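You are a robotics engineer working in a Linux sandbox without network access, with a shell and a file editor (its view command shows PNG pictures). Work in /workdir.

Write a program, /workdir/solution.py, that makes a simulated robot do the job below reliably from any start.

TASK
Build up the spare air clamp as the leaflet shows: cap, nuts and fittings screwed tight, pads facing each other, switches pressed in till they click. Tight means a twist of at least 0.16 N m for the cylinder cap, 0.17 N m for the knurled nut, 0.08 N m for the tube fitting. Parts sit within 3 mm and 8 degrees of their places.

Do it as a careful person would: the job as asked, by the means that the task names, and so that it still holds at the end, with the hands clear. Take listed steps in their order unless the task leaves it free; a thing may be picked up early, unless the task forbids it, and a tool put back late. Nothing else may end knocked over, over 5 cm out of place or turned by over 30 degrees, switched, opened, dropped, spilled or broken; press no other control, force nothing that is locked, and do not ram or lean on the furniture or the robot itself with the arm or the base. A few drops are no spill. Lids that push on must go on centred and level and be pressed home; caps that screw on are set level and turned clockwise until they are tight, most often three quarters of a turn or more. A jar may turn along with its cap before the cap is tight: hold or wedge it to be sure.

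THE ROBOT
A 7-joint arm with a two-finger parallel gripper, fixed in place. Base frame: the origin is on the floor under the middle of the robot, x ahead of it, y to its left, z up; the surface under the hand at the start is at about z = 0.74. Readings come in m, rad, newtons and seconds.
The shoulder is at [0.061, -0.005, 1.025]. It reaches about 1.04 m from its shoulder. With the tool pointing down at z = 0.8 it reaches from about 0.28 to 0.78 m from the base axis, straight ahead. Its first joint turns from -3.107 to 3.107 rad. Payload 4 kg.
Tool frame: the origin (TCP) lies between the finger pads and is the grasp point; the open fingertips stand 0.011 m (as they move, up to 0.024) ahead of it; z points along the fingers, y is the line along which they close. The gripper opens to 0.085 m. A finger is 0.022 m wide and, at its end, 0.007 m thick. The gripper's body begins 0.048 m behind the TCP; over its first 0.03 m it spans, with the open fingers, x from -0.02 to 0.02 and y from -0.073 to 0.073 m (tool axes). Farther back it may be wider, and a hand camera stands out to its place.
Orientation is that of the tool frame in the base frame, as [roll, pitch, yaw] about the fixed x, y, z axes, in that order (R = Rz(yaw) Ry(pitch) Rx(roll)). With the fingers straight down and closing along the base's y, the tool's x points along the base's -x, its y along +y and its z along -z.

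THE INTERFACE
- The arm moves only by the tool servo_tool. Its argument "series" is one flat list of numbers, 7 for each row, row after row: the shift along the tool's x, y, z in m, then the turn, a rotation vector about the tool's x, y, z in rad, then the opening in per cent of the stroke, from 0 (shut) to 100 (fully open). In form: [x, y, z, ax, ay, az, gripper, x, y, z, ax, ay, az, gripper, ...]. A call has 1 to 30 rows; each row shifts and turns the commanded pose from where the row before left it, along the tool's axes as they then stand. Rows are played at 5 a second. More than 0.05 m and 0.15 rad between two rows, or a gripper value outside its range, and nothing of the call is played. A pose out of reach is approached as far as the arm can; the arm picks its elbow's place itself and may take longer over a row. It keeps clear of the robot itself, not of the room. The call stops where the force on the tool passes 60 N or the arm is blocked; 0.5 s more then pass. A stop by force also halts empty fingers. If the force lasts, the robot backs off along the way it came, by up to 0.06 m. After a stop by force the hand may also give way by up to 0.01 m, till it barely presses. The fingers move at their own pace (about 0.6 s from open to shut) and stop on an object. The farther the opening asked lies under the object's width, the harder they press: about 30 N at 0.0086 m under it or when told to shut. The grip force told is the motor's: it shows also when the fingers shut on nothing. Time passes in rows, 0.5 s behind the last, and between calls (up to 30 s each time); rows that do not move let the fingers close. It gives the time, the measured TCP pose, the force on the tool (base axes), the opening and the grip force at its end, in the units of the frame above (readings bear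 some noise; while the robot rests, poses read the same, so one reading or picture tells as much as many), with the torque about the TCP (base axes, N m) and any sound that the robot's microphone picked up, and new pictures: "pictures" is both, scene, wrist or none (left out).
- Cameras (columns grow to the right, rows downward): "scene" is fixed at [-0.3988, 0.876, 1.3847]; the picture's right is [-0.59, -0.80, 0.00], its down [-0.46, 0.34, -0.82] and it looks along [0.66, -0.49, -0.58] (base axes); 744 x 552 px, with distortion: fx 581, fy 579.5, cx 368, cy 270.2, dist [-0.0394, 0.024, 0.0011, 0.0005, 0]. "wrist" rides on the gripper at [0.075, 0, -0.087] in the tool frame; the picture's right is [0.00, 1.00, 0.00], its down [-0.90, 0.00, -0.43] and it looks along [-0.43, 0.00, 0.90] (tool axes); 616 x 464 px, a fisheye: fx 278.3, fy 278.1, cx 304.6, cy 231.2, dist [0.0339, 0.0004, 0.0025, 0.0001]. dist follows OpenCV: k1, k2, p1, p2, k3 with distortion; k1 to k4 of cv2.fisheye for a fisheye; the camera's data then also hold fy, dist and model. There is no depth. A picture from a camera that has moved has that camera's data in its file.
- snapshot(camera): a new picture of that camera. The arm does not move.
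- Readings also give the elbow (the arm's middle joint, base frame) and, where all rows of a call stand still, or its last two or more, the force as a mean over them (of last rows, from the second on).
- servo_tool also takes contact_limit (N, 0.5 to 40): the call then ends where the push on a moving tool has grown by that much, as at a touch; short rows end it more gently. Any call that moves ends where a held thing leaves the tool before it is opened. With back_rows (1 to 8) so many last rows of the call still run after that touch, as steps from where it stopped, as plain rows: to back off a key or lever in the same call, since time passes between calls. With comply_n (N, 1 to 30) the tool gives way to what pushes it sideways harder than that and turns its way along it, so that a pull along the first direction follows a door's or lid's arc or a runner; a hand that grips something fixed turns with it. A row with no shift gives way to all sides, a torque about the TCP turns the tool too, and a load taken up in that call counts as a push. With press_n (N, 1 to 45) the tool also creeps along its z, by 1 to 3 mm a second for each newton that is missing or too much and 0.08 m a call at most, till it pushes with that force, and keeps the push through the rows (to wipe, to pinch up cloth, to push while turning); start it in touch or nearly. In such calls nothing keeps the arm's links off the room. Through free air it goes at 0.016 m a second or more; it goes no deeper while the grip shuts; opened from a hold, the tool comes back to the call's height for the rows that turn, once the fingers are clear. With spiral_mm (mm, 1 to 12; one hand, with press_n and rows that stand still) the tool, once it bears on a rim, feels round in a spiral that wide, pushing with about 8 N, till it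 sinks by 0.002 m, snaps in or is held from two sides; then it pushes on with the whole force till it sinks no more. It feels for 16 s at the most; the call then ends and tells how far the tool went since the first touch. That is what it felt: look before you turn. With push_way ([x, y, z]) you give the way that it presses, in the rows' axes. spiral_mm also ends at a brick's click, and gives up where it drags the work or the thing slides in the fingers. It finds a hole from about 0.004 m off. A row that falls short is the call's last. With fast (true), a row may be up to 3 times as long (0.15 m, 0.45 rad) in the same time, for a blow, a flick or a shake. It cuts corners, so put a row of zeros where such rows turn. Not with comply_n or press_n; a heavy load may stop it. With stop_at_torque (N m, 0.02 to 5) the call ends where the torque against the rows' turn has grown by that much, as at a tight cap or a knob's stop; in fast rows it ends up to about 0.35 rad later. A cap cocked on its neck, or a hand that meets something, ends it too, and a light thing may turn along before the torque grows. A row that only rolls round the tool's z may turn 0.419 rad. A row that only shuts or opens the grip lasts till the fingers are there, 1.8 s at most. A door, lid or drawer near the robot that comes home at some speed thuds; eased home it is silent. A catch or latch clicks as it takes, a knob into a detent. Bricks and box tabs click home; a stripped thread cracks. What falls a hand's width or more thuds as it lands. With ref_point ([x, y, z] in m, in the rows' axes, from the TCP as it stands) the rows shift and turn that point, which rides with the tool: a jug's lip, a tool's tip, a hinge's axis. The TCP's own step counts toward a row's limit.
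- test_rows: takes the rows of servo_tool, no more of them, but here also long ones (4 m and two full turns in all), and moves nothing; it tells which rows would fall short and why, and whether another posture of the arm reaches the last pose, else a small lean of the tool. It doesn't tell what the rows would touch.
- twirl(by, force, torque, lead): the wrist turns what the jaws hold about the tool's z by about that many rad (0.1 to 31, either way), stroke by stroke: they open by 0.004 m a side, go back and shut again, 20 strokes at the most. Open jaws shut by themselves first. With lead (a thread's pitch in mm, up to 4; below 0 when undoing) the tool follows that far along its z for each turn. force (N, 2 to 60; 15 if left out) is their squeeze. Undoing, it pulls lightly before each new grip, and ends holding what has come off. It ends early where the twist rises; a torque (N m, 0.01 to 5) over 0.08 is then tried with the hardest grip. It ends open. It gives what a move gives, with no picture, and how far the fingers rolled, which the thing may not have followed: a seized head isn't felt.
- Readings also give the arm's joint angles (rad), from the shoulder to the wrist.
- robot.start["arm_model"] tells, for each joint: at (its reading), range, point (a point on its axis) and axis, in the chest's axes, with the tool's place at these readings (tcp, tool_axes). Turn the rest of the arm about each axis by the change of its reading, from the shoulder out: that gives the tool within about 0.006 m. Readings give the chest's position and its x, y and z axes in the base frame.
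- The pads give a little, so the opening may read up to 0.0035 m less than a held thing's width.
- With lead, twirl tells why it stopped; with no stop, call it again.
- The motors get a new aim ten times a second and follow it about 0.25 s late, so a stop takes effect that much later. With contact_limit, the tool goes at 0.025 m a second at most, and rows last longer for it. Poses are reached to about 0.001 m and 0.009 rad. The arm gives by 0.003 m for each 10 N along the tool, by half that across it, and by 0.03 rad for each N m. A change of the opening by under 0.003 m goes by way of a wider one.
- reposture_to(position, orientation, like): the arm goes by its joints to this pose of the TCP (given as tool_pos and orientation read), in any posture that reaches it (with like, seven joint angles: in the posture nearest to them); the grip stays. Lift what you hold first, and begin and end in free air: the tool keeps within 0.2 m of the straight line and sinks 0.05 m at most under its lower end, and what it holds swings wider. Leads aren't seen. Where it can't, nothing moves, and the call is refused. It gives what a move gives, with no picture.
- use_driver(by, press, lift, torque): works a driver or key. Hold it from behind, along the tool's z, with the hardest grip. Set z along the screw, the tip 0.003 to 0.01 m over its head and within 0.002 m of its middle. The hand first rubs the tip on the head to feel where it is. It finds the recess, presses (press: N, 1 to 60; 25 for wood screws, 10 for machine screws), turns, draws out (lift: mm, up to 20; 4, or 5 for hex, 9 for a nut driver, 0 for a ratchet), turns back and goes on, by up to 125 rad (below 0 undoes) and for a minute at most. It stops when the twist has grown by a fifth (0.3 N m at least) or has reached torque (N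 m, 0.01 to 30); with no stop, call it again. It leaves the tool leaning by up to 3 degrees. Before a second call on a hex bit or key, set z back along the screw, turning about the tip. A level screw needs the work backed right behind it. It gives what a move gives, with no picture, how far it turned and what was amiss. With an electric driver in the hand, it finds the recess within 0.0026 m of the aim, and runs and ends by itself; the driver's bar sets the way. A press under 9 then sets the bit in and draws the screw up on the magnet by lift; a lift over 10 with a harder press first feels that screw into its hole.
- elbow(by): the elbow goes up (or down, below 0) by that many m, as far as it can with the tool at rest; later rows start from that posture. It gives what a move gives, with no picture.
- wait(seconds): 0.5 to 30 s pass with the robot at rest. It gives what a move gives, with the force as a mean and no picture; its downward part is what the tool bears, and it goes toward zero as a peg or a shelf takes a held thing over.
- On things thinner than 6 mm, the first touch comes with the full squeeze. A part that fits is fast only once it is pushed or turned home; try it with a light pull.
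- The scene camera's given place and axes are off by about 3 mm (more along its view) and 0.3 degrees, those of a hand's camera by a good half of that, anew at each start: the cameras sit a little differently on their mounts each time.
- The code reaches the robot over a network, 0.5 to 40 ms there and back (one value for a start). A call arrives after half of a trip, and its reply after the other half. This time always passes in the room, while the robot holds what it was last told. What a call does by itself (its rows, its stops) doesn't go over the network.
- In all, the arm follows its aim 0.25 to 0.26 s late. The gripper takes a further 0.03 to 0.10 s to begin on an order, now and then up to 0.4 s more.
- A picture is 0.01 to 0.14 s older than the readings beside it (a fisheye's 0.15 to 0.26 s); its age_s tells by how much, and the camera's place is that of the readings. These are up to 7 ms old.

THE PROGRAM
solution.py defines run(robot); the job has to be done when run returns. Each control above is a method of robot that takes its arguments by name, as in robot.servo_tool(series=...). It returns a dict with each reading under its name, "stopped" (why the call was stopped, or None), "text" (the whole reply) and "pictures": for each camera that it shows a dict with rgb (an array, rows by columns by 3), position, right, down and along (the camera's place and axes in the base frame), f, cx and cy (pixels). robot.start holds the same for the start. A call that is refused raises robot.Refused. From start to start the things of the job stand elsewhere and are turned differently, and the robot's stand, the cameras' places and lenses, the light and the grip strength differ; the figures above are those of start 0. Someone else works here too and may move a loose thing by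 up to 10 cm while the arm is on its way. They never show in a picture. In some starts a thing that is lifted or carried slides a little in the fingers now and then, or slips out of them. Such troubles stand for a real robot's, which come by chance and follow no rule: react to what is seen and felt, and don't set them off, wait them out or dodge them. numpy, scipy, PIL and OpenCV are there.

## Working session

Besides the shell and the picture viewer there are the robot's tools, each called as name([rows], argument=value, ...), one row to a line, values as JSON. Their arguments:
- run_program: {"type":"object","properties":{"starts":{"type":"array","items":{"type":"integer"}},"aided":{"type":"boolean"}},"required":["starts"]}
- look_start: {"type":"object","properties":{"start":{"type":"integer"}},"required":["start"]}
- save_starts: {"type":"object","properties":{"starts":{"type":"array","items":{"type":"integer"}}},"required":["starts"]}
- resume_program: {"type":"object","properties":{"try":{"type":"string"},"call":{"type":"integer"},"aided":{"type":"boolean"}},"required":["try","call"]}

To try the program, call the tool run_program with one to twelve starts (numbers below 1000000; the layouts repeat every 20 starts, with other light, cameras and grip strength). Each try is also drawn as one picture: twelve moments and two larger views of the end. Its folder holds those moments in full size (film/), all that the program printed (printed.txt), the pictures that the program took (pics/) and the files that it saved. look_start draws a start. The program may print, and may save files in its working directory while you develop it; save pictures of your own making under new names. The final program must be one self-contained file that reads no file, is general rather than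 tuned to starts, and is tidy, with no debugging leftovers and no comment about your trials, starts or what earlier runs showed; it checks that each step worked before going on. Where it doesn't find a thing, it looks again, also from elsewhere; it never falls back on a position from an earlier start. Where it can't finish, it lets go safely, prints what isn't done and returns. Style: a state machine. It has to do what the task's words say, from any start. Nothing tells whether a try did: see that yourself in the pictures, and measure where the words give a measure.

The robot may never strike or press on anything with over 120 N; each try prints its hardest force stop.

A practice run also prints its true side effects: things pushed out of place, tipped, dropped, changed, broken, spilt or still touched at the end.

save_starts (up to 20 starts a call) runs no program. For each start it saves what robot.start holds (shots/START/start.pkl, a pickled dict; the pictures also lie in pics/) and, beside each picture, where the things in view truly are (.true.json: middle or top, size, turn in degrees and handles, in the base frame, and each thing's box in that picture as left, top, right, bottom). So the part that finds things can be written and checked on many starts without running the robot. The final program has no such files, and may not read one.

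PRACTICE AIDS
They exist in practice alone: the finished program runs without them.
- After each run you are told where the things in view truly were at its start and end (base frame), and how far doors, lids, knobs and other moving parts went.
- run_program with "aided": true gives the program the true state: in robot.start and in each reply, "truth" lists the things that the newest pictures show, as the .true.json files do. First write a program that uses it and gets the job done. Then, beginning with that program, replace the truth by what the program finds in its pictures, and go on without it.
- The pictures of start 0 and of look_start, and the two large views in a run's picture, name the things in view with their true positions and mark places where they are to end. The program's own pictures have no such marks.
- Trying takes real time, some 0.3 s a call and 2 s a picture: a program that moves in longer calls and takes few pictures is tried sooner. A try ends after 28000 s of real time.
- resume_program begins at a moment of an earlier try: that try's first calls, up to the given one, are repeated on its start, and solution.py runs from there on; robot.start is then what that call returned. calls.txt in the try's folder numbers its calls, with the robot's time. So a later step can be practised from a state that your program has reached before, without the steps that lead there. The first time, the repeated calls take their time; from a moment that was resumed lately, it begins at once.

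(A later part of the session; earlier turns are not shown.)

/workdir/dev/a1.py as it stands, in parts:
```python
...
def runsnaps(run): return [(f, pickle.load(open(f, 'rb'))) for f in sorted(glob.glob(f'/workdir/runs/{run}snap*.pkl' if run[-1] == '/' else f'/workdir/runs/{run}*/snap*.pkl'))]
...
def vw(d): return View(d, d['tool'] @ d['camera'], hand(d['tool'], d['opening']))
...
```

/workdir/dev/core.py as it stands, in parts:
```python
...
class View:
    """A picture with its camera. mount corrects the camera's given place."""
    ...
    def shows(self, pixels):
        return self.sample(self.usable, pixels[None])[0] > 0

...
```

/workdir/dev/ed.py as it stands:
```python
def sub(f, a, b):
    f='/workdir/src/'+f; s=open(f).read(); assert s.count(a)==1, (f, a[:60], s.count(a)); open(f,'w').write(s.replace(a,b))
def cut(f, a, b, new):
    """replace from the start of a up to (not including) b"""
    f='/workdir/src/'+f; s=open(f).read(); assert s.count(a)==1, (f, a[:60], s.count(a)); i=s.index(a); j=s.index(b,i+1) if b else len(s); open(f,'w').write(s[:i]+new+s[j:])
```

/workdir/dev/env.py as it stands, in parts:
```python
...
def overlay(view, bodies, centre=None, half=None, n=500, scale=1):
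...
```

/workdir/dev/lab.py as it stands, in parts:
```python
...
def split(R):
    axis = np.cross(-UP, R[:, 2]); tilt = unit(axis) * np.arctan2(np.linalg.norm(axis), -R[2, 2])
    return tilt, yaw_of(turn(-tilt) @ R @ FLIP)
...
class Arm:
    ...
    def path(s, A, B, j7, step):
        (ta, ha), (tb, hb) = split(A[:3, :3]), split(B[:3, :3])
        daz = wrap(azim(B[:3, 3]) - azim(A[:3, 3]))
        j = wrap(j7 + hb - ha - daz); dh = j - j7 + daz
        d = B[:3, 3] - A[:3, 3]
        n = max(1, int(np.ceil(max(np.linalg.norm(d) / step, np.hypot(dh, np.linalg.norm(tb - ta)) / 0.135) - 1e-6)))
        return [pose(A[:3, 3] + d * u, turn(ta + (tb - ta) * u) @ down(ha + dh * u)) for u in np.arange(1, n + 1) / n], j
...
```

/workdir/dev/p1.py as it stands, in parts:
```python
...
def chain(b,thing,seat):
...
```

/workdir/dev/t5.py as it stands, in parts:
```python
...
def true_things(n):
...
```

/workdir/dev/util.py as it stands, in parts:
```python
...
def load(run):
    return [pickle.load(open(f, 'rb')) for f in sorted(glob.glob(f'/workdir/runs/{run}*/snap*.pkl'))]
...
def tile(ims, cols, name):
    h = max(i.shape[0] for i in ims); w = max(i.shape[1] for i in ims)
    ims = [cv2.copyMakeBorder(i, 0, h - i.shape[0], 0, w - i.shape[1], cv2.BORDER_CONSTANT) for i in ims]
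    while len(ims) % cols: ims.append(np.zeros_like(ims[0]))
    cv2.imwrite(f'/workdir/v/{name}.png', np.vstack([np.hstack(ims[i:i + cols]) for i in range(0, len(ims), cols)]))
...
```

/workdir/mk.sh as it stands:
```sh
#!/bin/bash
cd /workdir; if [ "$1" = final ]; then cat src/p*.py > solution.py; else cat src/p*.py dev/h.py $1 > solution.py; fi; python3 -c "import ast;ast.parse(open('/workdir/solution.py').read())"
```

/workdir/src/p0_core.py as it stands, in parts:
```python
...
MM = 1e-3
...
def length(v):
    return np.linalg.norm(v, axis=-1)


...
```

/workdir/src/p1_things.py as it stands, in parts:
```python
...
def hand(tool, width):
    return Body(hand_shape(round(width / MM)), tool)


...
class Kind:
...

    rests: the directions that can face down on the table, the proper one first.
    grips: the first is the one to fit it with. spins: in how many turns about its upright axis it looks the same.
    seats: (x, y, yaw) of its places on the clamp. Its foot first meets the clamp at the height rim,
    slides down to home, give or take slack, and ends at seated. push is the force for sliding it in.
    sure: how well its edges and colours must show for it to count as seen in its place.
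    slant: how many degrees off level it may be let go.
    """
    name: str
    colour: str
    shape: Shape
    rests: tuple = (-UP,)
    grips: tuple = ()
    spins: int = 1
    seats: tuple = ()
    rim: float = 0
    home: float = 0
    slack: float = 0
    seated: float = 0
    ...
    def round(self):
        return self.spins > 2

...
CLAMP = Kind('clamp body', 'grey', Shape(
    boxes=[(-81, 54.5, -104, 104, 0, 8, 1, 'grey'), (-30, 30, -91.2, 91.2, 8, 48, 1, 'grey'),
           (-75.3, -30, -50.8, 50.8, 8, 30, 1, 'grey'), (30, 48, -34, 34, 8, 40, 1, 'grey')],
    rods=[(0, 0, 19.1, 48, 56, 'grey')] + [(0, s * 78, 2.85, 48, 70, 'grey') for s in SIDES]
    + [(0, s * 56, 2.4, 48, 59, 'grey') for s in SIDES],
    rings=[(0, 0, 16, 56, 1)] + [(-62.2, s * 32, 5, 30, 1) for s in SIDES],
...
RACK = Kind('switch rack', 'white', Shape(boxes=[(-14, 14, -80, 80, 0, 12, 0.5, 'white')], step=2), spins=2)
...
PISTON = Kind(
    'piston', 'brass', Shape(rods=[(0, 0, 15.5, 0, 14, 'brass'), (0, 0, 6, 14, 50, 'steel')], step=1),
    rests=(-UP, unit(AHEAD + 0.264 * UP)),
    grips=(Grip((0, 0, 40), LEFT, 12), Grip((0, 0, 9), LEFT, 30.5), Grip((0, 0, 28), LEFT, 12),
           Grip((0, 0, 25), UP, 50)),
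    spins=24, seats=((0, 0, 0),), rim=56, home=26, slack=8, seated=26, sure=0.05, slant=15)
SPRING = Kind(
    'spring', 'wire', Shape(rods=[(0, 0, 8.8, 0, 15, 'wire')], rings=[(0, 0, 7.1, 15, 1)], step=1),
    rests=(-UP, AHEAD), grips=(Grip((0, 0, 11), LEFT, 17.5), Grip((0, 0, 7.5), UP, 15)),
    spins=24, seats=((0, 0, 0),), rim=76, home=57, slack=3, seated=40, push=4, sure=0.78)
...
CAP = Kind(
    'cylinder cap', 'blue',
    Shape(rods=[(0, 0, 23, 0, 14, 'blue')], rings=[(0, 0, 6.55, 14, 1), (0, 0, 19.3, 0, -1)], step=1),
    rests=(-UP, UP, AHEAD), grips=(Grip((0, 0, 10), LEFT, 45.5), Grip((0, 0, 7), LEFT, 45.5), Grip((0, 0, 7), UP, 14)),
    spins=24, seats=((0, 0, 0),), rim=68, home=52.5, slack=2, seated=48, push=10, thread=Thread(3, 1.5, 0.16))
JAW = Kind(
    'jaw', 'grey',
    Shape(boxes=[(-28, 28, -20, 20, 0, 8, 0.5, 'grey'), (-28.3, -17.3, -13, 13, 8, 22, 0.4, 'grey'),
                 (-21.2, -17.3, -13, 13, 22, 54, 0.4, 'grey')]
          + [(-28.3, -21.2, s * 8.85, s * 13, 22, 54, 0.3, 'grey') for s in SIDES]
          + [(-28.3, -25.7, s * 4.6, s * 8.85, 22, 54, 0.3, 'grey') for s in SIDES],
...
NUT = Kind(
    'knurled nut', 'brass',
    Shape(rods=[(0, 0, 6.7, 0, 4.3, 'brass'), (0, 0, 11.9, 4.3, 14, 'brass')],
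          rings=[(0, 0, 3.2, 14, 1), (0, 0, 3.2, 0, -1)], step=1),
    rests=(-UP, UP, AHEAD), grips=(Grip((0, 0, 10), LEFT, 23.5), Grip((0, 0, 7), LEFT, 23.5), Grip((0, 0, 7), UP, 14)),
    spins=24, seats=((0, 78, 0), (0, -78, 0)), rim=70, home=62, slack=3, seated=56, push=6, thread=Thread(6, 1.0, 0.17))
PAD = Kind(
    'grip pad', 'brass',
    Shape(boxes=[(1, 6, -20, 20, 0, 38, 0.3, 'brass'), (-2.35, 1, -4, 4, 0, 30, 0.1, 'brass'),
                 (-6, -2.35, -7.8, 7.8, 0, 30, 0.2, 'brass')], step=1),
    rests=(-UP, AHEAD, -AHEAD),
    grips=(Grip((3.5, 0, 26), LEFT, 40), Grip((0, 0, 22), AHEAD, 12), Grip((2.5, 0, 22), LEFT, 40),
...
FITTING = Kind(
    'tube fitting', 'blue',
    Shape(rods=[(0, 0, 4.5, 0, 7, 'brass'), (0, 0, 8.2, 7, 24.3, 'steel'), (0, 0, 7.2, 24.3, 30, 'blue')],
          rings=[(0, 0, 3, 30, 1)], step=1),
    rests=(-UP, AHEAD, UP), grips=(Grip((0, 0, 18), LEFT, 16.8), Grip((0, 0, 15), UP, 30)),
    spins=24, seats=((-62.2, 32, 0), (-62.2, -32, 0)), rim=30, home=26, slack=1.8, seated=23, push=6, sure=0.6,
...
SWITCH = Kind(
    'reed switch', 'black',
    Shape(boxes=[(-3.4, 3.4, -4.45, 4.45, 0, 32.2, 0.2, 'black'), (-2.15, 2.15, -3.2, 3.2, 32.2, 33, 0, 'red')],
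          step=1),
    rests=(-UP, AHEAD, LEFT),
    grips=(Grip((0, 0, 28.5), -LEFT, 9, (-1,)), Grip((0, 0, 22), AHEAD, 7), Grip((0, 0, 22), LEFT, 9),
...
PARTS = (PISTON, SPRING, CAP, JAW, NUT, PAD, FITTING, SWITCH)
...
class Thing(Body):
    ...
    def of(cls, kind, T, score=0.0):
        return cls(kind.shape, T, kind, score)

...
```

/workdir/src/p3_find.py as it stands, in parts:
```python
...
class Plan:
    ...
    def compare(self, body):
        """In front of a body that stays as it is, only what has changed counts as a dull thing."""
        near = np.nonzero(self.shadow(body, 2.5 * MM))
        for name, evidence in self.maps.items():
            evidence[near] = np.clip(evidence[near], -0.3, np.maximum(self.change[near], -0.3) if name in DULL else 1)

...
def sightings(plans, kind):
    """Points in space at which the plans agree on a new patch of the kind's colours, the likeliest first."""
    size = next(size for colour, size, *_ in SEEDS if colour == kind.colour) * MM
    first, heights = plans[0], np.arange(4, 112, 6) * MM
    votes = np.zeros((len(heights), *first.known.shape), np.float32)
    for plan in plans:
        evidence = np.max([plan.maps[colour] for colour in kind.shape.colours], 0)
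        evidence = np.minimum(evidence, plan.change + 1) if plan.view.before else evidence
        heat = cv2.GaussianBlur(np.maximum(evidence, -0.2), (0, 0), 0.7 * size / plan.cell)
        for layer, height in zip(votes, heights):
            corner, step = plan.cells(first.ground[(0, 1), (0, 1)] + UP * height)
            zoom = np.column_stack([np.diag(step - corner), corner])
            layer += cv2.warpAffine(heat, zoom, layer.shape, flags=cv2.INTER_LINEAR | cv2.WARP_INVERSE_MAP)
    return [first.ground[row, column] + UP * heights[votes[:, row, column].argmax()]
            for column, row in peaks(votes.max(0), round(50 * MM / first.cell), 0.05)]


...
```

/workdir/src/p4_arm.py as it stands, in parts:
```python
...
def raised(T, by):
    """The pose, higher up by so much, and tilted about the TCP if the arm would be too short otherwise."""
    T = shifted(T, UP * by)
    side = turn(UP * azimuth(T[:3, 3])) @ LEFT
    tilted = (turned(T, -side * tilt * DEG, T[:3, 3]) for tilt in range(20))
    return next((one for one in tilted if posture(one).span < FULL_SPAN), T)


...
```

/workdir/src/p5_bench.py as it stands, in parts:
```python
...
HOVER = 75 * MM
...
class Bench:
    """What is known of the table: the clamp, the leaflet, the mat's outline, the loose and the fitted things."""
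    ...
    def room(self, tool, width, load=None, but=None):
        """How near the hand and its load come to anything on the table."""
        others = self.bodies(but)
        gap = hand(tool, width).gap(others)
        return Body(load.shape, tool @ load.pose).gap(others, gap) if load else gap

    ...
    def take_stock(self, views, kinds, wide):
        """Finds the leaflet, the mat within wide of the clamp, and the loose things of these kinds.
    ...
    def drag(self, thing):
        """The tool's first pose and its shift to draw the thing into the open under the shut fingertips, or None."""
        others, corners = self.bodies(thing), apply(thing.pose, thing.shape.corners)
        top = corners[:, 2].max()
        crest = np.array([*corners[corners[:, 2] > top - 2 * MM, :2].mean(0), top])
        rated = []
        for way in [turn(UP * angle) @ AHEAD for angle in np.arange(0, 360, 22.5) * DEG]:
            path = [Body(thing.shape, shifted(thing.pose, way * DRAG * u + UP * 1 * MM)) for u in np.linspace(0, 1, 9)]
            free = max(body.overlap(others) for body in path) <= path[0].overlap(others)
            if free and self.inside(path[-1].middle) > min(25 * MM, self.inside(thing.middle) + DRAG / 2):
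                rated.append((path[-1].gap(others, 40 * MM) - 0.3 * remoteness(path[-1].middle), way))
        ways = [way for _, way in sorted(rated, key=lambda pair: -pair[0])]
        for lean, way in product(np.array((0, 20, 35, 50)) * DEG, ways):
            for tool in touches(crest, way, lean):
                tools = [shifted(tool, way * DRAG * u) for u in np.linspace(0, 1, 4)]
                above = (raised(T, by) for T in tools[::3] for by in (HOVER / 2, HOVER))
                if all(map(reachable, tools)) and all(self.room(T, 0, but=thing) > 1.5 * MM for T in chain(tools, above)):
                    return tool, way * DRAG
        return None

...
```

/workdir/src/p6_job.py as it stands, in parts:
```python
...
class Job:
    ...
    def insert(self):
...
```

```bash
cd /workdir && sed -n 1,135p src/p3_find.py; sed -n 236,298p src/p3_find.py
```

```text
# ---------------------------------------------------------------- finding things

NEUTRAL = np.array([0.13, 0.09], np.float32)
HUES = {'brass': (-76 * DEG, 0.38), 'blue': (126 * DEG, 0.26), 'red': (-4 * DEG, 0.3)}
SEEDS = (('white', 10, 12, 0.35), ('grey', 10, 15, 0.4), ('brass', 7, 15, 0.2), ('blue', 4, 22, 0.1),
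         ('black', 4, 22, 0.2), ('wire', 5, 8, 0.25))  # colour, size and height of a patch in mm, least evidence
DULL = ('grey', 'white', 'black', 'steel', 'wire')


def tint_of(rgb):
    log = np.log(rgb + 8)
    return log[..., (0, 2)] - log[..., 1:2]


def mat_tint(view):
    """The greenest of the tints that are common in the picture."""
    tints = tint_of(cv2.GaussianBlur(view.rgb, (0, 0), 1))[(view.usable > 0) & (view.rgb[..., 1] > 50)]
    counts = cv2.GaussianBlur(np.histogram2d(*tints.T, bins=100, range=[(-0.5, 0.5)] * 2)[0], (0, 0), 1.5)
    return ((min(peaks(counts, 7, 0.1 * counts.max()), key=sum)[::-1] + 0.5) / 100 - 0.5).astype(np.float32)


class Plan:
    """A view laid out on the table around a point, with maps from -1 to 1 of the evidence for each colour."""

    def __init__(self, view, centre, half, cell):
        self.view, self.cell = view, cell
        self.origin = np.asarray(centre[:2]) - half
        rows, columns = np.indices((int(2 * half / cell),) * 2, np.float32)
        self.ground = np.dstack([self.place(np.dstack([columns, rows])), np.full(rows.shape, TABLE)])
        pixels = view.project(self.ground)
        rgb = view.sample(view.rgb, pixels)
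        self.known = view.sample(view.usable, pixels) > 0
        tint = tint_of(cv2.GaussianBlur(rgb, (0, 0), 0.6)) - mat_tint(view)
        light = np.log(rgb[..., 1] + 8)
        plain = ((length(tint) < 0.06) & self.known).astype(np.float32)
        box, usual = (int(0.1 / cell),) * 2, (light * plain).sum() / (plain.sum() + 1e-6)
        light -= (cv2.blur(light * plain, box) + 0.01 * usual) / (cv2.blur(plain, box) + 0.01)
        hue = tint - NEUTRAL
        strength, angle = length(hue), np.arctan2(hue[..., 1], hue[..., 0])
        maps = {name: ramp(strength * (np.abs(wrap(angle - at)) < 0.6), 0.45 * full, full)
                for name, (at, full) in HUES.items()}
        dull = -np.maximum.reduce(list(maps.values()))
        glare = (light > 0.2) & (tint[..., 0] > 0.07)
        maps['brass'] = np.maximum(maps['brass'], glare - 1.0)
        pale = ramp(tint @ NEUTRAL / (NEUTRAL @ NEUTRAL), 0.25, 0.7)
        other = np.maximum(pale, ramp(-light, 0.35, 0.7))
        rough = np.sqrt(cv2.GaussianBlur((light - cv2.GaussianBlur(light, (0, 0), 1.5)) ** 2, (0, 0), 1.5))
        maps['grey'] = np.minimum(other, dull)
        maps['white'] = np.minimum(pale, ramp(light, -0.5, -0.05))
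        maps['black'] = np.minimum(ramp(-light, 0.35, 0.8), dull)
        maps['steel'] = 0.4 * np.maximum(other, 0)
        filled = cv2.morphologyEx(maps['grey'], cv2.MORPH_CLOSE, np.ones((round(7 * MM / cell),) * 2))
        maps['wire'] = np.minimum(ramp(rough, 0.01, 0.04), np.maximum(filled, 0))
        self.maps = {name: np.where(self.known, value, 0).astype(np.float32) for name, value in maps.items()}
        self.mat = self.known & (other < 0) & (dull > 0) & (length(tint) < 0.12)

    def place(self, cells):
        return self.origin + cells * self.cell

    def cells(self, points):
        """Where points in space show on the plan."""
        eye = self.view.eye
        stretch = (eye[2] - TABLE) / np.maximum(eye[2] - points[..., 2:], 5 * MM)
        return (eye[:2] + (points[..., :2] - eye[:2]) * stretch - self.origin) / self.cell

    def paint(self, body, size, corner=(0, 0), fine=1):
        """The body's solids, numbered from 1, on a piece of the plan that begins at the cell corner."""
        canvas = np.zeros(np.multiply(size, fine), np.uint8)
        points = apply(body.pose, body.shape.corners)
        outlines = np.round(8 * (fine * (self.cells(points) - corner) + fine // 2)).astype(np.int32)
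        for i in np.argsort(-length(apply(body.pose, body.shape.centres) - self.view.eye)):
            cv2.fillConvexPoly(canvas, cv2.convexHull(outlines[body.shape.owners == i]), int(i + 1), shift=3)
        return canvas[fine // 2::fine, fine // 2::fine]

    def shadow(self, body, grow=0.0):
        kernel = np.ones((2 * round(grow / self.cell) + 1,) * 2, np.uint8)
        return cv2.dilate(self.paint(body, self.known.shape), kernel) > 0

    def explain(self, body):
        """Takes the body's own colours out of the evidence; others may stand in front of it or behind."""
        near, under = np.nonzero(self.shadow(body, 2.5 * MM)), np.nonzero(self.shadow(body))
        for name, evidence in self.maps.items():
            evidence[under] = np.maximum(evidence[under], 0)
            if name in (*body.shape.colours, *DULL) and not (name == 'black' and body.shape is RACK.shape):
                evidence[near] = np.minimum(evidence[near], 0)

    @cached_property
    def change(self):
        """The evidence that something has changed since the earlier view."""
        now, then = (np.log(cv2.GaussianBlur(view.sample(view.rgb, view.project(self.ground)), (0, 0), 0.6) + 8)
                     for view in (self.view, self.view.before))
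        now -= np.median((now - then)[self.known], 0) if self.known.any() else 0
        change = length(now - np.clip(now, cv2.erode(then, None), cv2.dilate(then, None)))
        return ramp(cv2.morphologyEx(change, cv2.MORPH_CLOSE, np.ones((round(7 * MM / self.cell),) * 2)), 0.02, 0.2)

    def compare(self, body):
        """In front of a body that stays as it is, only what has changed counts as a dull thing."""
        near = np.nonzero(self.shadow(body, 2.5 * MM))
        for name, evidence in self.maps.items():
            evidence[near] = np.clip(evidence[near], -0.3, np.maximum(self.change[near], -0.3) if name in DULL else 1)

    def blot(self, region):
        self.known &= ~region
        for evidence in self.maps.values():
            evidence[region] = 0

    def confine(self, outline):
        """Leaves out what lies beyond the outline, but for the bright tops of things that stand at its edge."""
        inside, behind = np.zeros((2, *self.known.shape), np.uint8)
        for region, height, margin in ((inside, 0, 3), (behind, 30 * MM, 9)):
            corners = self.cells(np.column_stack([outline, np.full(len(outline), TABLE + height)]))
            cv2.fillConvexPoly(region, np.round(corners).astype(np.int32), 1)
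            region[:] = cv2.erode(region, np.ones((margin,) * 2))
        self.blot((inside | behind) == 0)
        for name in DULL:
            self.maps[name][inside == 0] = 0

    def hottest(self, colour, size, height, mask):
        """The strongest patch of the colour within the mask: its evidence, and its place if it is at that height."""
        evidence = np.maximum(self.maps[colour], 0) * mask
        _, heat, _, at = cv2.minMaxLoc(cv2.GaussianBlur(evidence, (0, 0), size / self.cell))
        ray = self.view.eye - (*self.place(np.array(at)), TABLE)
        return heat, self.view.eye - ray * (1 - height / ray[2])

    def support(self, body, slack):
        """The evidence for the body at each shift of up to slack cells, and how much there could be."""
        corners = self.cells(apply(body.pose, body.shape.corners))
        low, high = np.floor(corners.min(0)).astype(int) - 1, np.ceil(corners.max(0)).astype(int) + 2
        total = np.zeros((2 * slack + 1,) * 2, np.float32)
        window = np.s_[low[1] - slack:high[1] + slack, low[0] - slack:high[0] + slack]
        if (low < slack).any() or (high > len(self.known) - slack).any() or not self.known[window].any():
            return total, 0
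        solids = self.paint(body, (high - low)[::-1], low, 3)
        known = self.known[low[1]:high[1], low[0]:high[0]]
        most = 0

def identify(plans, kinds, spot, known):
    """What stands at the spot, or None. Other ways to rest are tried unless it is plainly upright."""
    views = [plan.view for plan in plans]
    racks = [body for body in known if body.shape is RACK.shape]
    floor = RACK_FLOOR * (SWITCH in kinds and Body(SWITCH.shape, flat(*spot, TABLE)).gap(racks) < 12 * MM)
    fits = []
    for ways in (np.s_[:1], np.s_[1:]):
        rated = [(guess, *likeness(plans, guess))
                 for kind in kinds for guess in guesses_at(plans, kind, spot, floor, kind.rests[ways])]
        most = max([area for _, _, area in rated] + [area for _, _, area in fits], default=0)
        settled = [settle(views, guess, known) for guess, share, area in rated if share > 0.15 and area > 0.6 * most]
        fits += [(fit, *likeness(plans, fit)) for fit in settled]
        best = max(fits, key=lambda fit: fit[0].score + 0.15 * fit[0].upright + 0.5 * fit[2] / most, default=None)
        if best and best[0].score > 0.6 and best[1] > 0.5:
            break
    if best is None or best[1] < 0.15:
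        return None
    thing = best[0]
    if floor and thing.upright:
        thing = settle(views, Thing.of(SWITCH, flat(*thing.pose[:3, 3], yaw_of(racks[0].pose))), known)
    thing = polish(views, thing, known)
    return thing if thing.score > 0.3 else None


def find_things(plans, wanted, known):
    """Things of the wanted kinds among the known bodies, each kind as often as it is listed at the most."""
    found, cell = [], plans[0].cell
    for colour, size, height, least in SEEDS:
        kinds = [kind for kind in (RACK, *PARTS) if kind.colour == colour]
        fresh = [np.ones(plan.known.shape, np.uint8) for plan in plans]
        for _ in range(14):
            sure = [thing.kind for thing in found if thing.score > 0.55]
            if all(sure.count(kind) >= wanted.count(kind) for kind in kinds):
                break
            heat, seed = max((plan.hottest(colour, size * MM, height * MM, mask) for plan, mask in zip(plans, fresh)),
                             key=lambda spot: spot[0])
            if heat < least:
                break
            for plan, mask in zip(plans, fresh):
                cv2.circle(mask, np.round(plan.cells(seed)).astype(int).tolist(), round((size + 8) * MM / cell), 0, -1)
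            thing = identify(plans, kinds, seed[:2], [*known, *found])
            if thing:
                found.append(thing)
                for plan in plans:
                    plan.explain(thing)
    found.sort(key=lambda thing: -thing.score)
    return [thing for kind in dict.fromkeys(wanted)
            for thing in [thing for thing in found if thing.kind is kind][:wanted.count(kind)]]


def lay_out(views, centre, half, cell, mat, leaflet, known):
    """Plans of the views with all left out that lies off the mat, on the leaflet or on a known body."""
    plans = [Plan(view, centre, half, cell) for view in views]
    for plan in plans:
        plan.confine(mat)
        if leaflet:
            plan.blot(plan.shadow(leaflet, 3 * MM))
        for body in known:
            (plan.compare if plan.view.before and body.kind in (CLAMP, RACK) else plan.explain)(body)
    return plans
```

```bash
cd /workdir && cat dev/a1.py | head -20; python3 - <<'E'
exec(open('/workdir/dev/a1.py').read())
S = runsnaps('030_start66/'); ims=[]
for f,d in S:
    if d['state']=='SURVEY':
        v=vw(d); p=np.array([0.546,0.171,0.748])
        if v.shows(p[None])[0]: ims.append(overlay(v,[],p,0.04,160)); print(f[-7:-4], round(length(v.eye-p),2), end='; ')
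tile(ims, 8, 'a')
E
```

```text
exec(open('/workdir/dev/env.py').read())
KIND = {k.name: k for k in (*PARTS, RACK)}
def runsnaps(run): return [(f, pickle.load(open(f, 'rb'))) for f in sorted(glob.glob(f'/workdir/runs/{run}snap*.pkl' if run[-1] == '/' else f'/workdir/runs/{run}*/snap*.pkl'))]
def th(p): return p and Thing.of(KIND[p[0]], p[1])
def vw(d): return View(d, d['tool'] @ d['camera'], hand(d['tool'], d['opening']))
def bench_from(d):
    b = Bench(Thing.of(CLAMP, d['clamp'])); b.leaflet = d['leaflet'] is not None and Body(LEAFLET, d['leaflet']) or None; b.mat = d['mat']
    b.loose = [th(p) for p in d['loose']]; keys = [(k, i) for k in PARTS for i in range(len(k.seats))]; b.fitted = {k: th(p) for k, p in zip(keys, d['fitted'])}
    return b
def truth_near(d, kind, p):
    c = [t for t in d['truth'] or [] if NAMES.get(t['name']) is kind and 'centre' in t]
    return min(c, key=lambda t: length(np.array(t['centre']) - p), default=None)
def tag(f): return f.split('/')[-2][:3] + '.' + f.split('/')[-2].split('start')[1] + '.' + f[-6:-4]
000 0.41; 001 0.42; 002 0.56; 003 0.31; 005 0.29; 033 0.41; 034 0.43; 035 0.56; 036 0.32; 038 0.29; 056 0.36; 057 0.27; 058 0.3; 060 0.35; 061 0.42; 062 0.57; 
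```

View /workdir/v/a.png

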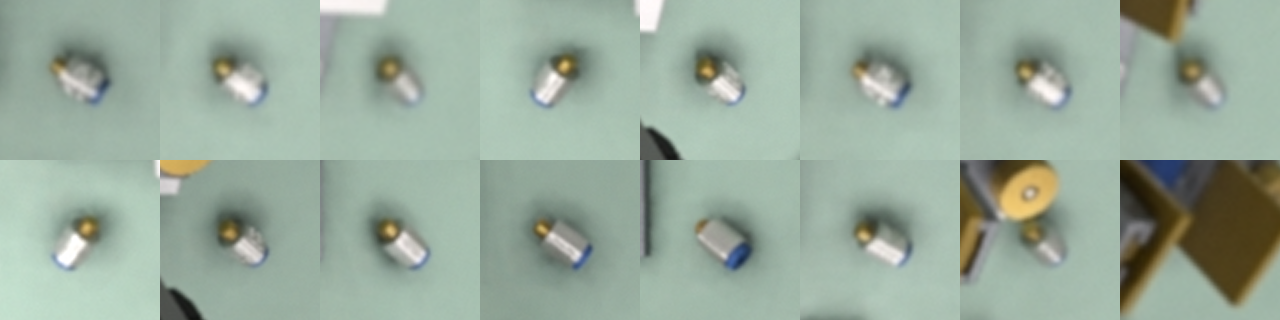

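```bash
cd /workdir && grep -n "\.colour\b\|SEEDS" src/*.py; cat > dev/t23.py <<'E'
import sys
ARGS = sys.argv[1:]; sys.argv = sys.argv[:1]; only = 1
exec(open('/workdir/dev/t7.py').read())
dirs = sorted(glob.glob('/workdir/runs/02[78]_*') + glob.glob('/workdir/runs/030_*'))[int(ARGS[0])::2]
for r in dirs:
    n = int(r.split('start')[1]); D = [pickle.load(open(f'{r}/snap{i:03d}.pkl','rb')) for i in range(8)]
    e = next(d for d in D if d['state'] != 'SURVEY'); t = time.time()
    vs = [View(d, d['tool'] @ e['camera'], hand(d['tool'], d['opening'])) for d in D[:6] if d['state'] == 'SURVEY']
    b = Bench(Thing.of(CLAMP, e['clamp'])); b.take_stock(vs, [RACK] + [k for k in PARTS for _ in k.seats], 0.37)
    print(n, compare([f for f in b.loose if f.kind is not RACK], true_things(n % 20)), [round(f.score, 2) for f in b.loose if f.kind is FITTING], round(time.time() - t), flush=True)
E
python3 - <<'E'
import sys; sys.path.insert(0,'dev')
from ed import *
cut('p3_find.py',"SEEDS = (","DULL = ",'''# What to look at first for each kind of thing: the colour, size and height of a patch in mm, and its least evidence.
SEEDS = (((RACK,), 'white', 10, 12, 0.35), ((JAW,), 'grey', 10, 15, 0.4), ((PISTON, NUT, PAD), 'brass', 7, 15, 0.2),
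         ((CAP, FITTING), 'blue', 4, 22, 0.1), ((FITTING,), 'brass', 4, 8, 0.1), ((SWITCH,), 'black', 4, 22, 0.2),
         ((SPRING,), 'wire', 5, 8, 0.25))
''')
sub('p3_find.py','''    for colour, size, height, least in SEEDS:
        kinds = [kind for kind in (RACK, *PARTS) if kind.colour == colour]
''','''    for kinds, colour, size, height, least in SEEDS:
''')
sub('p3_find.py',"size = next(size for colour, size, *_ in SEEDS if colour == kind.colour) * MM","size = next(size for kinds, _, size, *_ in SEEDS if kind in kinds) * MM")
E
grep -n "\.colour\b" src/*.py
(timeout 550 python3 dev/t23.py 0 > /tmp/r0.txt 2>&1 &); timeout 550 python3 dev/t23.py 1 > /tmp/r1.txt 2>&1; sleep 15; sort -n /tmp/r0.txt /tmp/r1.txt
```

```text
src/p3_find.py:5:SEEDS = (('white', 10, 12, 0.35), ('grey', 10, 15, 0.4), ('brass', 7, 15, 0.2), ('blue', 4, 22, 0.1),
src/p3_find.py:264:    for colour, size, height, least in SEEDS:
src/p3_find.py:265:        kinds = [kind for kind in (RACK, *PARTS) if kind.colour == colour]
src/p3_find.py:312:    size = next(size for colour, size, *_ in SEEDS if colour == kind.colour) * MM
                                            ~~~~~~~~~~~~^^^^^^^^^^^^^^^^^^^^^^^^^^^^^^^^^^^^^^^^^^^^^^^^^^^^^^^^
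    b = Bench(Thing.of(CLAMP, e['clamp'])); b.take_stock(vs, [RACK] + [k for k in PARTS for _ in k.seats], 0.37)
  File "/workdir/dev/t23.py", line 9, in <module>
  File "<string>", line 1375, in take_stock
Traceback (most recent call last):
TypeError: 'NoneType' object is not subscriptable
40 ['spring 1.7mm 0deg', 'reed switch 0.4mm 6deg', 'reed switch 0.5mm -14deg'] [0.58, 0.55] 7
41 ['reed switch 0.4mm 12deg'] [0.65, 0.55] 5
42 [] [0.68, 0.66] 5
43 ['spring 2.4mm 0deg'] [0.71, 0.69] 5
44 ['reed switch 0.6mm 4deg'] [0.64, 0.62] 4
45 [] [0.74, 0.73] 4
46 [] [0.71, 0.64] 4
47 ['reed switch 0.2mm 5deg', 'reed switch 0.5mm 4deg'] [0.62, 0.6] 5
48 [] [0.77, 0.77] 3
49 [] [0.68, 0.66] 5
50 [] [0.76, 0.7] 3
51 ['spring 2.0mm 0deg'] [0.7, 0.69] 4
52 ['spring 2.1mm 0deg', 'reed switch 0.2mm 7deg'] [0.53, 0.52] 7
53 ['reed switch 0.8mm 5deg', 'tube fitting 1.7mm 0deg'] [0.55, 0.54] 5
54 ['spring 3.0mm 0deg', 'reed switch 0.2mm 5deg'] [0.68, 0.67] 4
55 [] [0.7, 0.64] 5
56 ['reed switch 0.2mm 5deg'] [0.66, 0.58] 7
57 ['reed switch 0.4mm 4deg'] [0.75, 0.64] 5
58 [] [0.73, 0.72] 3
59 [] [0.7, 0.69] 5
60 ['REST spring', 'grip pad 6.3mm 179deg', 'reed switch 0.5mm 4deg'] [0.73, 0.71] 2
61 [] [0.67, 0.61] 3
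62 ['spring 1.6mm 0deg'] [0.69, 0.65] 3
63 ['reed switch 0.6mm 4deg'] [0.71, 0.59] 4
64 ['reed switch 0.5mm 4deg', 'tube fitting 1.9mm 0deg'] [0.63, 0.62] 3
65 ['reed switch 0.6mm 6deg'] [0.56, 0.54] 5
66 ['reed switch 0.7mm 8deg'] [0.55, 0.49] 5
67 [] [0.71, 0.64] 3
68 ['reed switch 0.6mm -11deg'] [0.72, 0.67] 3
69 [] [0.71, 0.71] 3
70 [] [0.7, 0.68] 3
72 [] [0.7, 0.68] 3
74 [] [0.75, 0.72] 3
```

```bash
cd /workdir && python3 - <<'E'
import re
f='src/p1_things.py'; s=open(f).read()
s=s.replace("    name: str\n    colour: str\n","    name: str\n")
s,n=re.subn(r"('(?:clamp body|switch rack|piston|spring|cylinder cap|jaw|knurled nut|grip pad|tube fitting|reed switch)',) '(?:grey|white|brass|wire|blue|black)',", r"\1", s); print(n)
open(f,'w').write(s)
import sys; sys.path.insert(0,'dev')
from ed import *
sub('p5_bench.py','''                above = (raised(T, by) for T in tools[::3] for by in (HOVER / 2, HOVER))
                if all(map(reachable, tools)) and all(self.room(T, 0, but=thing) > 1.5 * MM for T in chain(tools, above)):
''','''                path = chain(tools, (raised(T, by) for T in tools[::3] for by in (HOVER / 2, HOVER)))
                if all(map(reachable, tools)) and all(self.room(T, 0, but=thing) > 1.5 * MM for T in path):
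''')
E
sed -i "s/e = next(d for d in D if d\['state'\] != 'SURVEY')/e = next(d for d in D if d['state'] not in ('SURVEY', 'FIND_CLAMP'))/; s/for i in range(8)\]/for i in range(10)]/; s/for d in D\[:6\] if/for d in D[:8] if/" dev/t23.py
sed -i "s/^for r in dirs:/for r in dirs[int(ARGS[1]) if len(ARGS) > 1 else 0:]:/" dev/t23.py; python3 dev/t23.py 1 15; head -12 runs/030_start71/printed.txt | cut -c1-120
grep -n "Kind(" -A1 src/p1_things.py | cut -c1-130; awk 'length>120' src/*.py; ./mk.sh
```

```text
10
71 ['spring 2.2mm 0deg'] [0.7, 0.68] 4
73 [] [0.68, 0.64] 4
75 [] [0.74, 0.63] 4
FIND_CLAMP piston t0
    t5 n22 p[ 535.7   -6.3 1133.5] e[-0.2 -1.3  0.5] F[-0.2, 0.4, 0.2] Tz-0.02 o85.2/0.0 
    snap 0
SURVEY piston t6
    t12 n13 p[ -15.7 -240.2  291.6] e[-0.4 -0.7 -1.4] F[0.4, 0.0, 0.2] Tz-0.04 o85.2/0.0 
    snap 1
    t16 n11 p[-15.2   1.  292.5] e[-0.8  0.5 -0.5] F[0.4, -0.1, -0.3] Tz0.01 o85.2/0.1 
    snap 2
    t20 n11 p[-32.3 228.2 288.6] e[-1.2 -0.5  0.5] F[0.1, -0.3, 0.3] Tz-0.02 o85.2/0.1 
    snap 3
    t25 n16 p[-19.5 -34.6 163.9] e[0.1 0.7 0.9] F[0.2, 0.7, 0.0] Tz0.04 o85.2/0.0 
    snap 4
97:CLAMP = Kind('clamp body', Shape(
98-    boxes=[(-81, 54.5, -104, 104, 0, 8, 1, 'grey'), (-30, 30, -91.2, 91.2, 8, 48, 1, 'grey'),
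--
104:RACK = Kind('switch rack', Shape(boxes=[(-14, 14, -80, 80, 0, 12, 0.5, 'white')], step=2), spins=2)
105-RACK_FLOOR = 3 * MM
--
109:PISTON = Kind(
110-    'piston', Shape(rods=[(0, 0, 15.5, 0, 14, 'brass'), (0, 0, 6, 14, 50, 'steel')], step=1),
--
115:SPRING = Kind(
116-    'spring', Shape(rods=[(0, 0, 8.8, 0, 15, 'wire')], rings=[(0, 0, 7.1, 15, 1)], step=1),
--
121:CAP = Kind(
122-    'cylinder cap',
--
126:JAW = Kind(
127-    'jaw',
--
137:NUT = Kind(
138-    'knurled nut',
--
143:PAD = Kind(
144-    'grip pad',
--
151:FITTING = Kind(
152-    'tube fitting',
--
158:SWITCH = Kind(
159-    'reed switch',
```

run_program(starts=[67,66,106,107,88,89,90,91])

```text
start 67: the program ran to its end; ended at 1062 s after 517 calls; force stops 0; side effects: none; picture: runs/032_start67/film.png
truly, at the start (base frame, m): brass piston middle [0.36, 0.458, 0.765], turned -140.0 degrees; piston spring middle [0.625, 0.471, 0.747], turned 155.0 degrees; clamp jaw middle [0.648, 0.283, 0.767], turned -113.0 degrees; grip pad middle [0.45, 0.0, 0.759], turned 154.0 degrees; clamp jaw middle [0.723, 0.5, 0.767], turned 152.0 degrees; grip pad middle [0.621, 0.418, 0.759], turned -23.0 degrees; cylinder cap middle [0.423, 0.378, 0.747], turned -79.0 degrees; knurled nut middle [0.58, 0.015, 0.747], turned 108.0 degrees; tube fitting middle [0.584, 0.155, 0.748], turned -170.0 degrees; reed switch middle [0.37, 0.197, 0.759], turned -90.0 degrees; knurled nut middle [0.414, 0.14, 0.747], turned -140.0 degrees; tube fitting middle [0.519, -0.013, 0.755], turned -161.0 degrees; reed switch middle [0.37, 0.157, 0.759], turned -90.0 degrees
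truly, at the end (base frame, m): brass piston middle [0.53, 0.287, 0.791], turned -168.0 degrees; clamp jaw middle [0.53, 0.349, 0.815], turned 91.0 degrees; grip pad middle [0.53, 0.252, 0.829], turned -91.0 degrees; clamp jaw middle [0.53, 0.225, 0.815], turned -90.0 degrees; grip pad middle [0.531, 0.322, 0.829], turned 91.0 degrees; cylinder cap middle [0.53, 0.287, 0.795], turned -47.0 degrees; knurled nut middle [0.53, 0.365, 0.803], turned 169.0 degrees; tube fitting middle [0.468, 0.319, 0.778], turned 127.0 degrees; reed switch middle [0.569, 0.268, 0.783], turned -89.0 degrees; knurled nut middle [0.53, 0.209, 0.803], turned 102.0 degrees; tube fitting middle [0.468, 0.255, 0.778], turned -163.0 degrees; reed switch middle [0.569, 0.306, 0.783], turned -89.0 degrees; leaflet middle [0.799, 0.214, 0.873], turned -90.0 degrees; red plug middle [0.518, -0.101, 0.746], turned -90.0 degrees

start 66: the program ran to its end; ended at 1179 s after 558 calls; force stops 0; side effects: none; picture: runs/032_start66/film.png
truly, at the start (base frame, m): brass piston middle [0.341, 0.335, 0.765], turned 153.0 degrees; piston spring middle [0.553, 0.42, 0.747], turned 172.0 degrees; clamp jaw middle [0.264, 0.355, 0.767], turned 44.0 degrees; grip pad middle [0.448, 0.455, 0.759], turned 153.0 degrees; clamp jaw middle [0.351, 0.467, 0.767], turned -81.0 degrees; grip pad middle [0.701, 0.215, 0.759], turned 103.0 degrees; cylinder cap middle [0.462, 0.686, 0.747], turned 173.0 degrees; knurled nut middle [0.562, 0.046, 0.747], turned 111.0 degrees; tube fitting middle [0.241, 0.485, 0.755], turned 77.0 degrees; reed switch middle [0.441, 0.153, 0.759], turned -45.0 degrees; knurled nut middle [0.615, 0.348, 0.747], turned 165.0 degrees; tube fitting middle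 [0.546, 0.171, 0.748], turned 9.0 degrees; reed switch middle [0.469, 0.125, 0.759], turned -45.0 degrees
truly, at the end (base frame, m): brass piston middle [0.49, 0.33, 0.791], turned 146.0 degrees; clamp jaw middle [0.446, 0.374, 0.815], turned 135.0 degrees; grip pad middle [0.514, 0.305, 0.829], turned -43.0 degrees; clamp jaw middle [0.534, 0.287, 0.815], turned -43.0 degrees; grip pad middle [0.466, 0.355, 0.829], turned 135.0 degrees; cylinder cap middle [0.49, 0.33, 0.795], turned 16.0 degrees; knurled nut middle [0.545, 0.275, 0.803], turned 40.0 degrees; tube fitting middle [0.469, 0.264, 0.778], turned 46.0 degrees; reed switch middle [0.504, 0.371, 0.783], turned -45.0 degrees; knurled nut middle [0.435, 0.385, 0.803], turned 65.0 degrees; tube fitting middle [0.424, 0.309, 0.778], turned -11.0 degrees; reed switch middle [0.531, 0.344, 0.783], turned -45.0 degrees; leaflet middle [0.67, 0.497, 0.873], turned -44.0 degrees; red plug middle [0.756, 0.047, 0.746], turned -45.0 degrees

start 106: the program ran to its end; ended at 1024 s after 497 calls; force stops 0; side effects: none; picture: runs/032_start106/film.png
truly, at the start (base frame, m): brass piston middle [0.341, 0.335, 0.765], turned 153.0 degrees; piston spring middle [0.553, 0.42, 0.747], turned 172.0 degrees; clamp jaw middle [0.264, 0.355, 0.767], turned 44.0 degrees; grip pad middle [0.448, 0.455, 0.759], turned 153.0 degrees; clamp jaw middle [0.351, 0.467, 0.767], turned -81.0 degrees; grip pad middle [0.701, 0.215, 0.759], turned 103.0 degrees; cylinder cap middle [0.462, 0.686, 0.747], turned 173.0 degrees; knurled nut middle [0.562, 0.046, 0.747], turned 111.0 degrees; tube fitting middle [0.241, 0.485, 0.755], turned 77.0 degrees; reed switch middle [0.441, 0.153, 0.759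], turned -45.0 degrees; knurled nut middle [0.615, 0.348, 0.747], turned 165.0 degrees; tube fitting middle [0.546, 0.171, 0.748], turned 9.0 degrees; reed switch middle [0.469, 0.125, 0.759], turned -45.0 degrees; contact bridge middle [0.069, 0.575, 0.755], turned -45.0 degrees; contact bridge middle [0.097, 0.603, 0.755], turned -45.0 degrees; contact bridge middle [0.125, 0.631, 0.755], turned -45.0 degrees
truly, at the end (base frame, m): brass piston middle [0.491, 0.33, 0.791], turned 146.0 degrees; clamp jaw middle [0.446, 0.374, 0.815], turned 134.0 degrees; grip pad middle [0.515, 0.306, 0.829], turned -45.0 degrees; clamp jaw middle [0.534, 0.286, 0.815], turned -45.0 degrees; grip pad middle [0.466, 0.355, 0.829], turned 134.0 degrees; cylinder cap middle [0.49, 0.33, 0.795], turned 17.0 degrees; knurled nut middle [0.545, 0.275, 0.803], turned 34.0 degrees; tube fitting middle [0.469, 0.264, 0.778], turned 46.0 degrees; reed switch middle [0.504, 0.371, 0.783], turned -44.0 degrees; knurled nut middle [0.435, 0.385, 0.803], turned 55.0 degrees; tube fitting middle [0.424, 0.309, 0.778], turned 35.0 degrees; reed switch middle [0.531, 0.344, 0.783], turned -44.0 degrees; leaflet middle [0.67, 0.497, 0.873], turned -44.0 degrees; red plug middle [0.756, 0.047, 0.746], turned -45.0 degrees

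start 107: the program ran to its end; ended at 1455 s after 706 calls; force stops 0; side effects: none; picture: runs/032_start107/film.png
truly, at the start (base frame, m): brass piston middle [0.36, 0.458, 0.765], turned -140.0 degrees; piston spring middle [0.625, 0.471, 0.747], turned 155.0 degrees; clamp jaw middle [0.648, 0.283, 0.767], turned -113.0 degrees; grip pad middle [0.45, 0.0, 0.759], turned 154.0 degrees; clamp jaw middle [0.723, 0.5, 0.767], turned 152.0 degrees; grip pad middle [0.621, 0.418, 0.759], turned -23.0 degrees; cylinder cap middle [0.423, 0.378, 0.747], turned -79.0 degrees; knurled nut middle [0.58, 0.015, 0.747], turned 108.0 degrees; tube fitting middle [0.584, 0.155, 0.748], turned -170.0 degrees; reed switch middle [0.37, 0.197, 0.759], turned -90.0 degrees; knurled nut middle [0.414, 0.14, 0.747], turned -140.0 degrees; tube fitting middle [0.519, -0.013, 0.755], turned -161.0 degrees; reed switch middle [0.37, 0.157, 0.759], turned -90.0 degrees; leaflet middle [0.799, 0.214, 0.873], turned -90.0 degrees; red plug middle [0.518, -0.101, 0.746], turned -90.0 degrees
truly, at the end (base frame, m): brass piston middle [0.53, 0.287, 0.791], turned -167.0 degrees; clamp jaw middle [0.53, 0.349, 0.815], turned 90.0 degrees; grip pad middle [0.53, 0.252, 0.829], turned -89.0 degrees; clamp jaw middle [0.53, 0.225, 0.815], turned -89.0 degrees; grip pad middle [0.53, 0.322, 0.829], turned 90.0 degrees; cylinder cap middle [0.53, 0.287, 0.795], turned -43.0 degrees; knurled nut middle [0.53, 0.365, 0.803], turned 176.0 degrees; tube fitting middle [0.468, 0.319, 0.778], turned 81.0 degrees; reed switch middle [0.569, 0.268, 0.783], turned -90.0 degrees; knurled nut middle [0.53, 0.209, 0.803], turned -129.0 degrees; tube fitting middle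 [0.468, 0.255, 0.778], turned -163.0 degrees; reed switch middle [0.569, 0.306, 0.783], turned -91.0 degrees; leaflet middle [0.799, 0.214, 0.873], turned -90.0 degrees; red plug middle [0.518, -0.101, 0.746], turned -90.0 degrees

start 88: the program ran to its end; ended at 956 s after 464 calls; force stops 0; side effects: none; picture: runs/032_start88/film.png
truly, at the start (base frame, m): brass piston middle [0.611, 0.458, 0.765], turned -55.0 degrees; piston spring middle [0.222, 0.353, 0.747], turned -52.0 degrees; clamp jaw middle [0.407, 0.508, 0.767], turned 1.0 degrees; grip pad middle [0.671, 0.048, 0.759], turned 53.0 degrees; clamp jaw middle [0.324, 0.445, 0.767], turned -16.0 degrees; grip pad middle [0.64, 0.374, 0.759], turned -130.0 degrees; cylinder cap middle [0.492, 0.673, 0.747], turned -123.0 degrees; knurled nut middle [0.404, 0.299, 0.747], turned -176.0 degrees; tube fitting middle [0.701, 0.271, 0.755], turned -8.0 degrees; reed switch middle [0.511, 0.153, 0.759], turned -45.0 degrees; knurled nut middle [0.528, 0.074, 0.747], turned 28.0 degrees; tube fitting middle [0.75, 0.321, 0.755], turned 140.0 degrees; reed switch middle [0.54, 0.125, 0.759], turned -45.0 degrees
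truly, at the end (base frame, m): brass piston middle [0.56, 0.33, 0.791], turned -67.0 degrees; clamp jaw middle [0.517, 0.374, 0.815], turned 135.0 degrees; grip pad middle [0.537, 0.354, 0.829], turned 135.0 degrees; clamp jaw middle [0.605, 0.287, 0.815], turned -45.0 degrees; grip pad middle [0.586, 0.306, 0.829], turned -45.0 degrees; cylinder cap middle [0.561, 0.33, 0.795], turned -133.0 degrees; knurled nut middle [0.506, 0.385, 0.803], turned 69.0 degrees; tube fitting middle [0.494, 0.309, 0.778], turned 23.0 degrees; reed switch middle [0.575, 0.371, 0.783], turned -45.0 degrees; knurled nut middle [0.616, 0.275, 0.803], turned -85.0 degrees; tube fitting middle [0.54, 0.264, 0.778], turned 153.0 degrees; reed switch middle [0.602, 0.344, 0.783], turned -46.0 degrees; leaflet middle [0.748, 0.519, 0.873], turned -45.0 degrees; red plug middle [0.827, 0.047, 0.746], turned -45.0 degrees

start 89: the program ran to its end; ended at 996 s after 468 calls; force stops 0; side effects: none; picture: runs/032_start89/film.png
truly, at the start (base frame, m): brass piston middle [0.212, 0.451, 0.765], turned 92.0 degrees; piston spring middle [0.137, 0.742, 0.747], turned 92.0 degrees; clamp jaw middle [0.089, 0.622, 0.767], turned 140.0 degrees; grip pad middle [0.202, 0.562, 0.759], turned 55.0 degrees; clamp jaw middle [0.164, 0.682, 0.767], turned -174.0 degrees; grip pad middle [0.38, 0.367, 0.759], turned 94.0 degrees; cylinder cap middle [0.482, 0.514, 0.747], turned 56.0 degrees; knurled nut middle [0.184, 0.498, 0.747], turned -141.0 degrees; tube fitting middle [0.428, 0.45, 0.755], turned -39.0 degrees; reed switch middle [0.299, 0.436, 0.759], turned -45.0 degrees; knurled nut middle [0.561, 0.435, 0.747], turned -177.0 degrees; tube fitting middle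 [0.368, 0.742, 0.755], turned -67.0 degrees; reed switch middle [0.327, 0.408, 0.759], turned -45.0 degrees
truly, at the end (base frame, m): brass piston middle [0.348, 0.613, 0.791], turned 82.0 degrees; clamp jaw middle [0.305, 0.657, 0.815], turned 134.0 degrees; grip pad middle [0.324, 0.637, 0.829], turned 134.0 degrees; clamp jaw middle [0.393, 0.569, 0.815], turned -45.0 degrees; grip pad middle [0.373, 0.588, 0.829], turned -45.0 degrees; cylinder cap middle [0.349, 0.613, 0.795], turned 107.0 degrees; knurled nut middle [0.404, 0.558, 0.803], turned 104.0 degrees; tube fitting middle [0.282, 0.592, 0.778], turned -38.0 degrees; reed switch middle [0.39, 0.627, 0.783], turned -44.0 degrees; knurled nut middle [0.293, 0.668, 0.803], turned -108.0 degrees; tube fitting middle [0.327, 0.547, 0.778], turned -99.0 degrees; reed switch middle [0.363, 0.654, 0.783], turned -44.0 degrees; leaflet middle [0.532, 0.796, 0.873], turned -45.0 degrees; red plug middle [0.614, 0.33, 0.746], turned -45.0 degrees

start 90: the program ran to its end; ended at 1051 s after 531 calls; force stops 0; side effects: none; picture: runs/032_start90/film.png
truly, at the start (base frame, m): brass piston middle [0.356, 0.464, 0.765], turned 116.0 degrees; piston spring middle [0.361, 0.342, 0.747], turned -96.0 degrees; clamp jaw middle [0.419, 0.39, 0.767], turned -12.0 degrees; grip pad middle [0.421, -0.054, 0.759], turned 135.0 degrees; clamp jaw middle [0.649, 0.506, 0.767], turned -58.0 degrees; grip pad middle [0.668, -0.061, 0.759], turned 50.0 degrees; cylinder cap middle [0.539, 0.395, 0.747], turned 164.0 degrees; knurled nut middle [0.619, 0.171, 0.747], turned 97.0 degrees; tube fitting middle [0.413, 0.295, 0.755], turned -59.0 degrees; reed switch middle [0.37, 0.147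, 0.759], turned -90.0 degrees; knurled nut middle [0.488, 0.021, 0.747], turned 16.0 degrees; tube fitting middle [0.65, 0.215, 0.755], turned -19.0 degrees; reed switch middle [0.37, 0.107, 0.759], turned -90.0 degrees; leaflet middle [0.789, 0.192, 0.873], turned -91.0 degrees
truly, at the end (base frame, m): brass piston middle [0.53, 0.237, 0.791], turned 83.0 degrees; clamp jaw middle [0.53, 0.3, 0.815], turned 91.0 degrees; grip pad middle [0.529, 0.203, 0.829], turned -90.0 degrees; clamp jaw middle [0.53, 0.175, 0.815], turned -90.0 degrees; grip pad middle [0.531, 0.272, 0.829], turned 91.0 degrees; cylinder cap middle [0.53, 0.237, 0.795], turned 141.0 degrees; knurled nut middle [0.53, 0.159, 0.803], turned -33.0 degrees; tube fitting middle [0.468, 0.205, 0.778], turned -89.0 degrees; reed switch middle [0.569, 0.218, 0.783], turned -89.0 degrees; knurled nut middle [0.53, 0.315, 0.803], turned 88.0 degrees; tube fitting middle [0.468, 0.269, 0.778], turned -33.0 degrees; reed switch middle [0.569, 0.256, 0.783], turned -90.0 degrees; leaflet middle [0.789, 0.192, 0.873], turned -91.0 degrees; red plug middle [0.518, -0.151, 0.746], turned -90.0 degrees

start 91: the program ran to its end; ended at 965 s after 473 calls; force stops 0; side effects: none; picture: runs/032_start91/film.png
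truly, at the start (base frame, m): brass piston middle [0.063, 0.419, 0.765], turned 136.0 degrees; piston spring middle [0.35, 0.357, 0.747], turned 178.0 degrees; clamp jaw middle [0.364, 0.534, 0.767], turned -137.0 degrees; grip pad middle [0.336, 0.18, 0.759], turned 33.0 degrees; clamp jaw middle [0.083, 0.665, 0.767], turned -169.0 degrees; grip pad middle [0.468, 0.406, 0.759], turned 132.0 degrees; cylinder cap middle [0.186, 0.715, 0.747], turned -146.0 degrees; knurled nut middle [0.425, 0.288, 0.747], turned 73.0 degrees; tube fitting middle [0.269, 0.618, 0.755], turned 170.0 degrees; reed switch middle [0.228, 0.295, 0.759], turned -45.0 degrees; knurled nut middle [0.304, 0.297, 0.747], turned -23.0 degrees; tube fitting middle [0.19, 0.57, 0.755], turned 25.0 degrees; reed switch middle [0.257, 0.267, 0.759], turned -45.0 degrees; contact bridge middle [-0.144, 0.716, 0.755], turned -45.0 degrees; contact bridge middle [-0.115, 0.745, 0.755], turned -45.0 degrees
truly, at the end (base frame, m): brass piston middle [0.278, 0.472, 0.791], turned 110.0 degrees; clamp jaw middle [0.322, 0.428, 0.815], turned -44.0 degrees; grip pad middle [0.253, 0.496, 0.829], turned 135.0 degrees; clamp jaw middle [0.234, 0.516, 0.815], turned 135.0 degrees; grip pad middle [0.302, 0.448, 0.829], turned -44.0 degrees; cylinder cap middle [0.278, 0.472, 0.795], turned -157.0 degrees; knurled nut middle [0.223, 0.527, 0.803], turned 136.0 degrees; tube fitting middle [0.211, 0.45, 0.778], turned 142.0 degrees; reed switch middle [0.319, 0.486, 0.783], turned -44.0 degrees; knurled nut middle [0.333, 0.416, 0.803], turned -161.0 degrees; tube fitting middle [0.257, 0.405, 0.778], turned -66.0 degrees; reed switch middle [0.292, 0.513, 0.783], turned -45.0 degrees; leaflet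 middle [0.49, 0.616, 0.873], turned -43.0 degrees; red plug middle [0.544, 0.189, 0.746], turned -45.0 degrees
```

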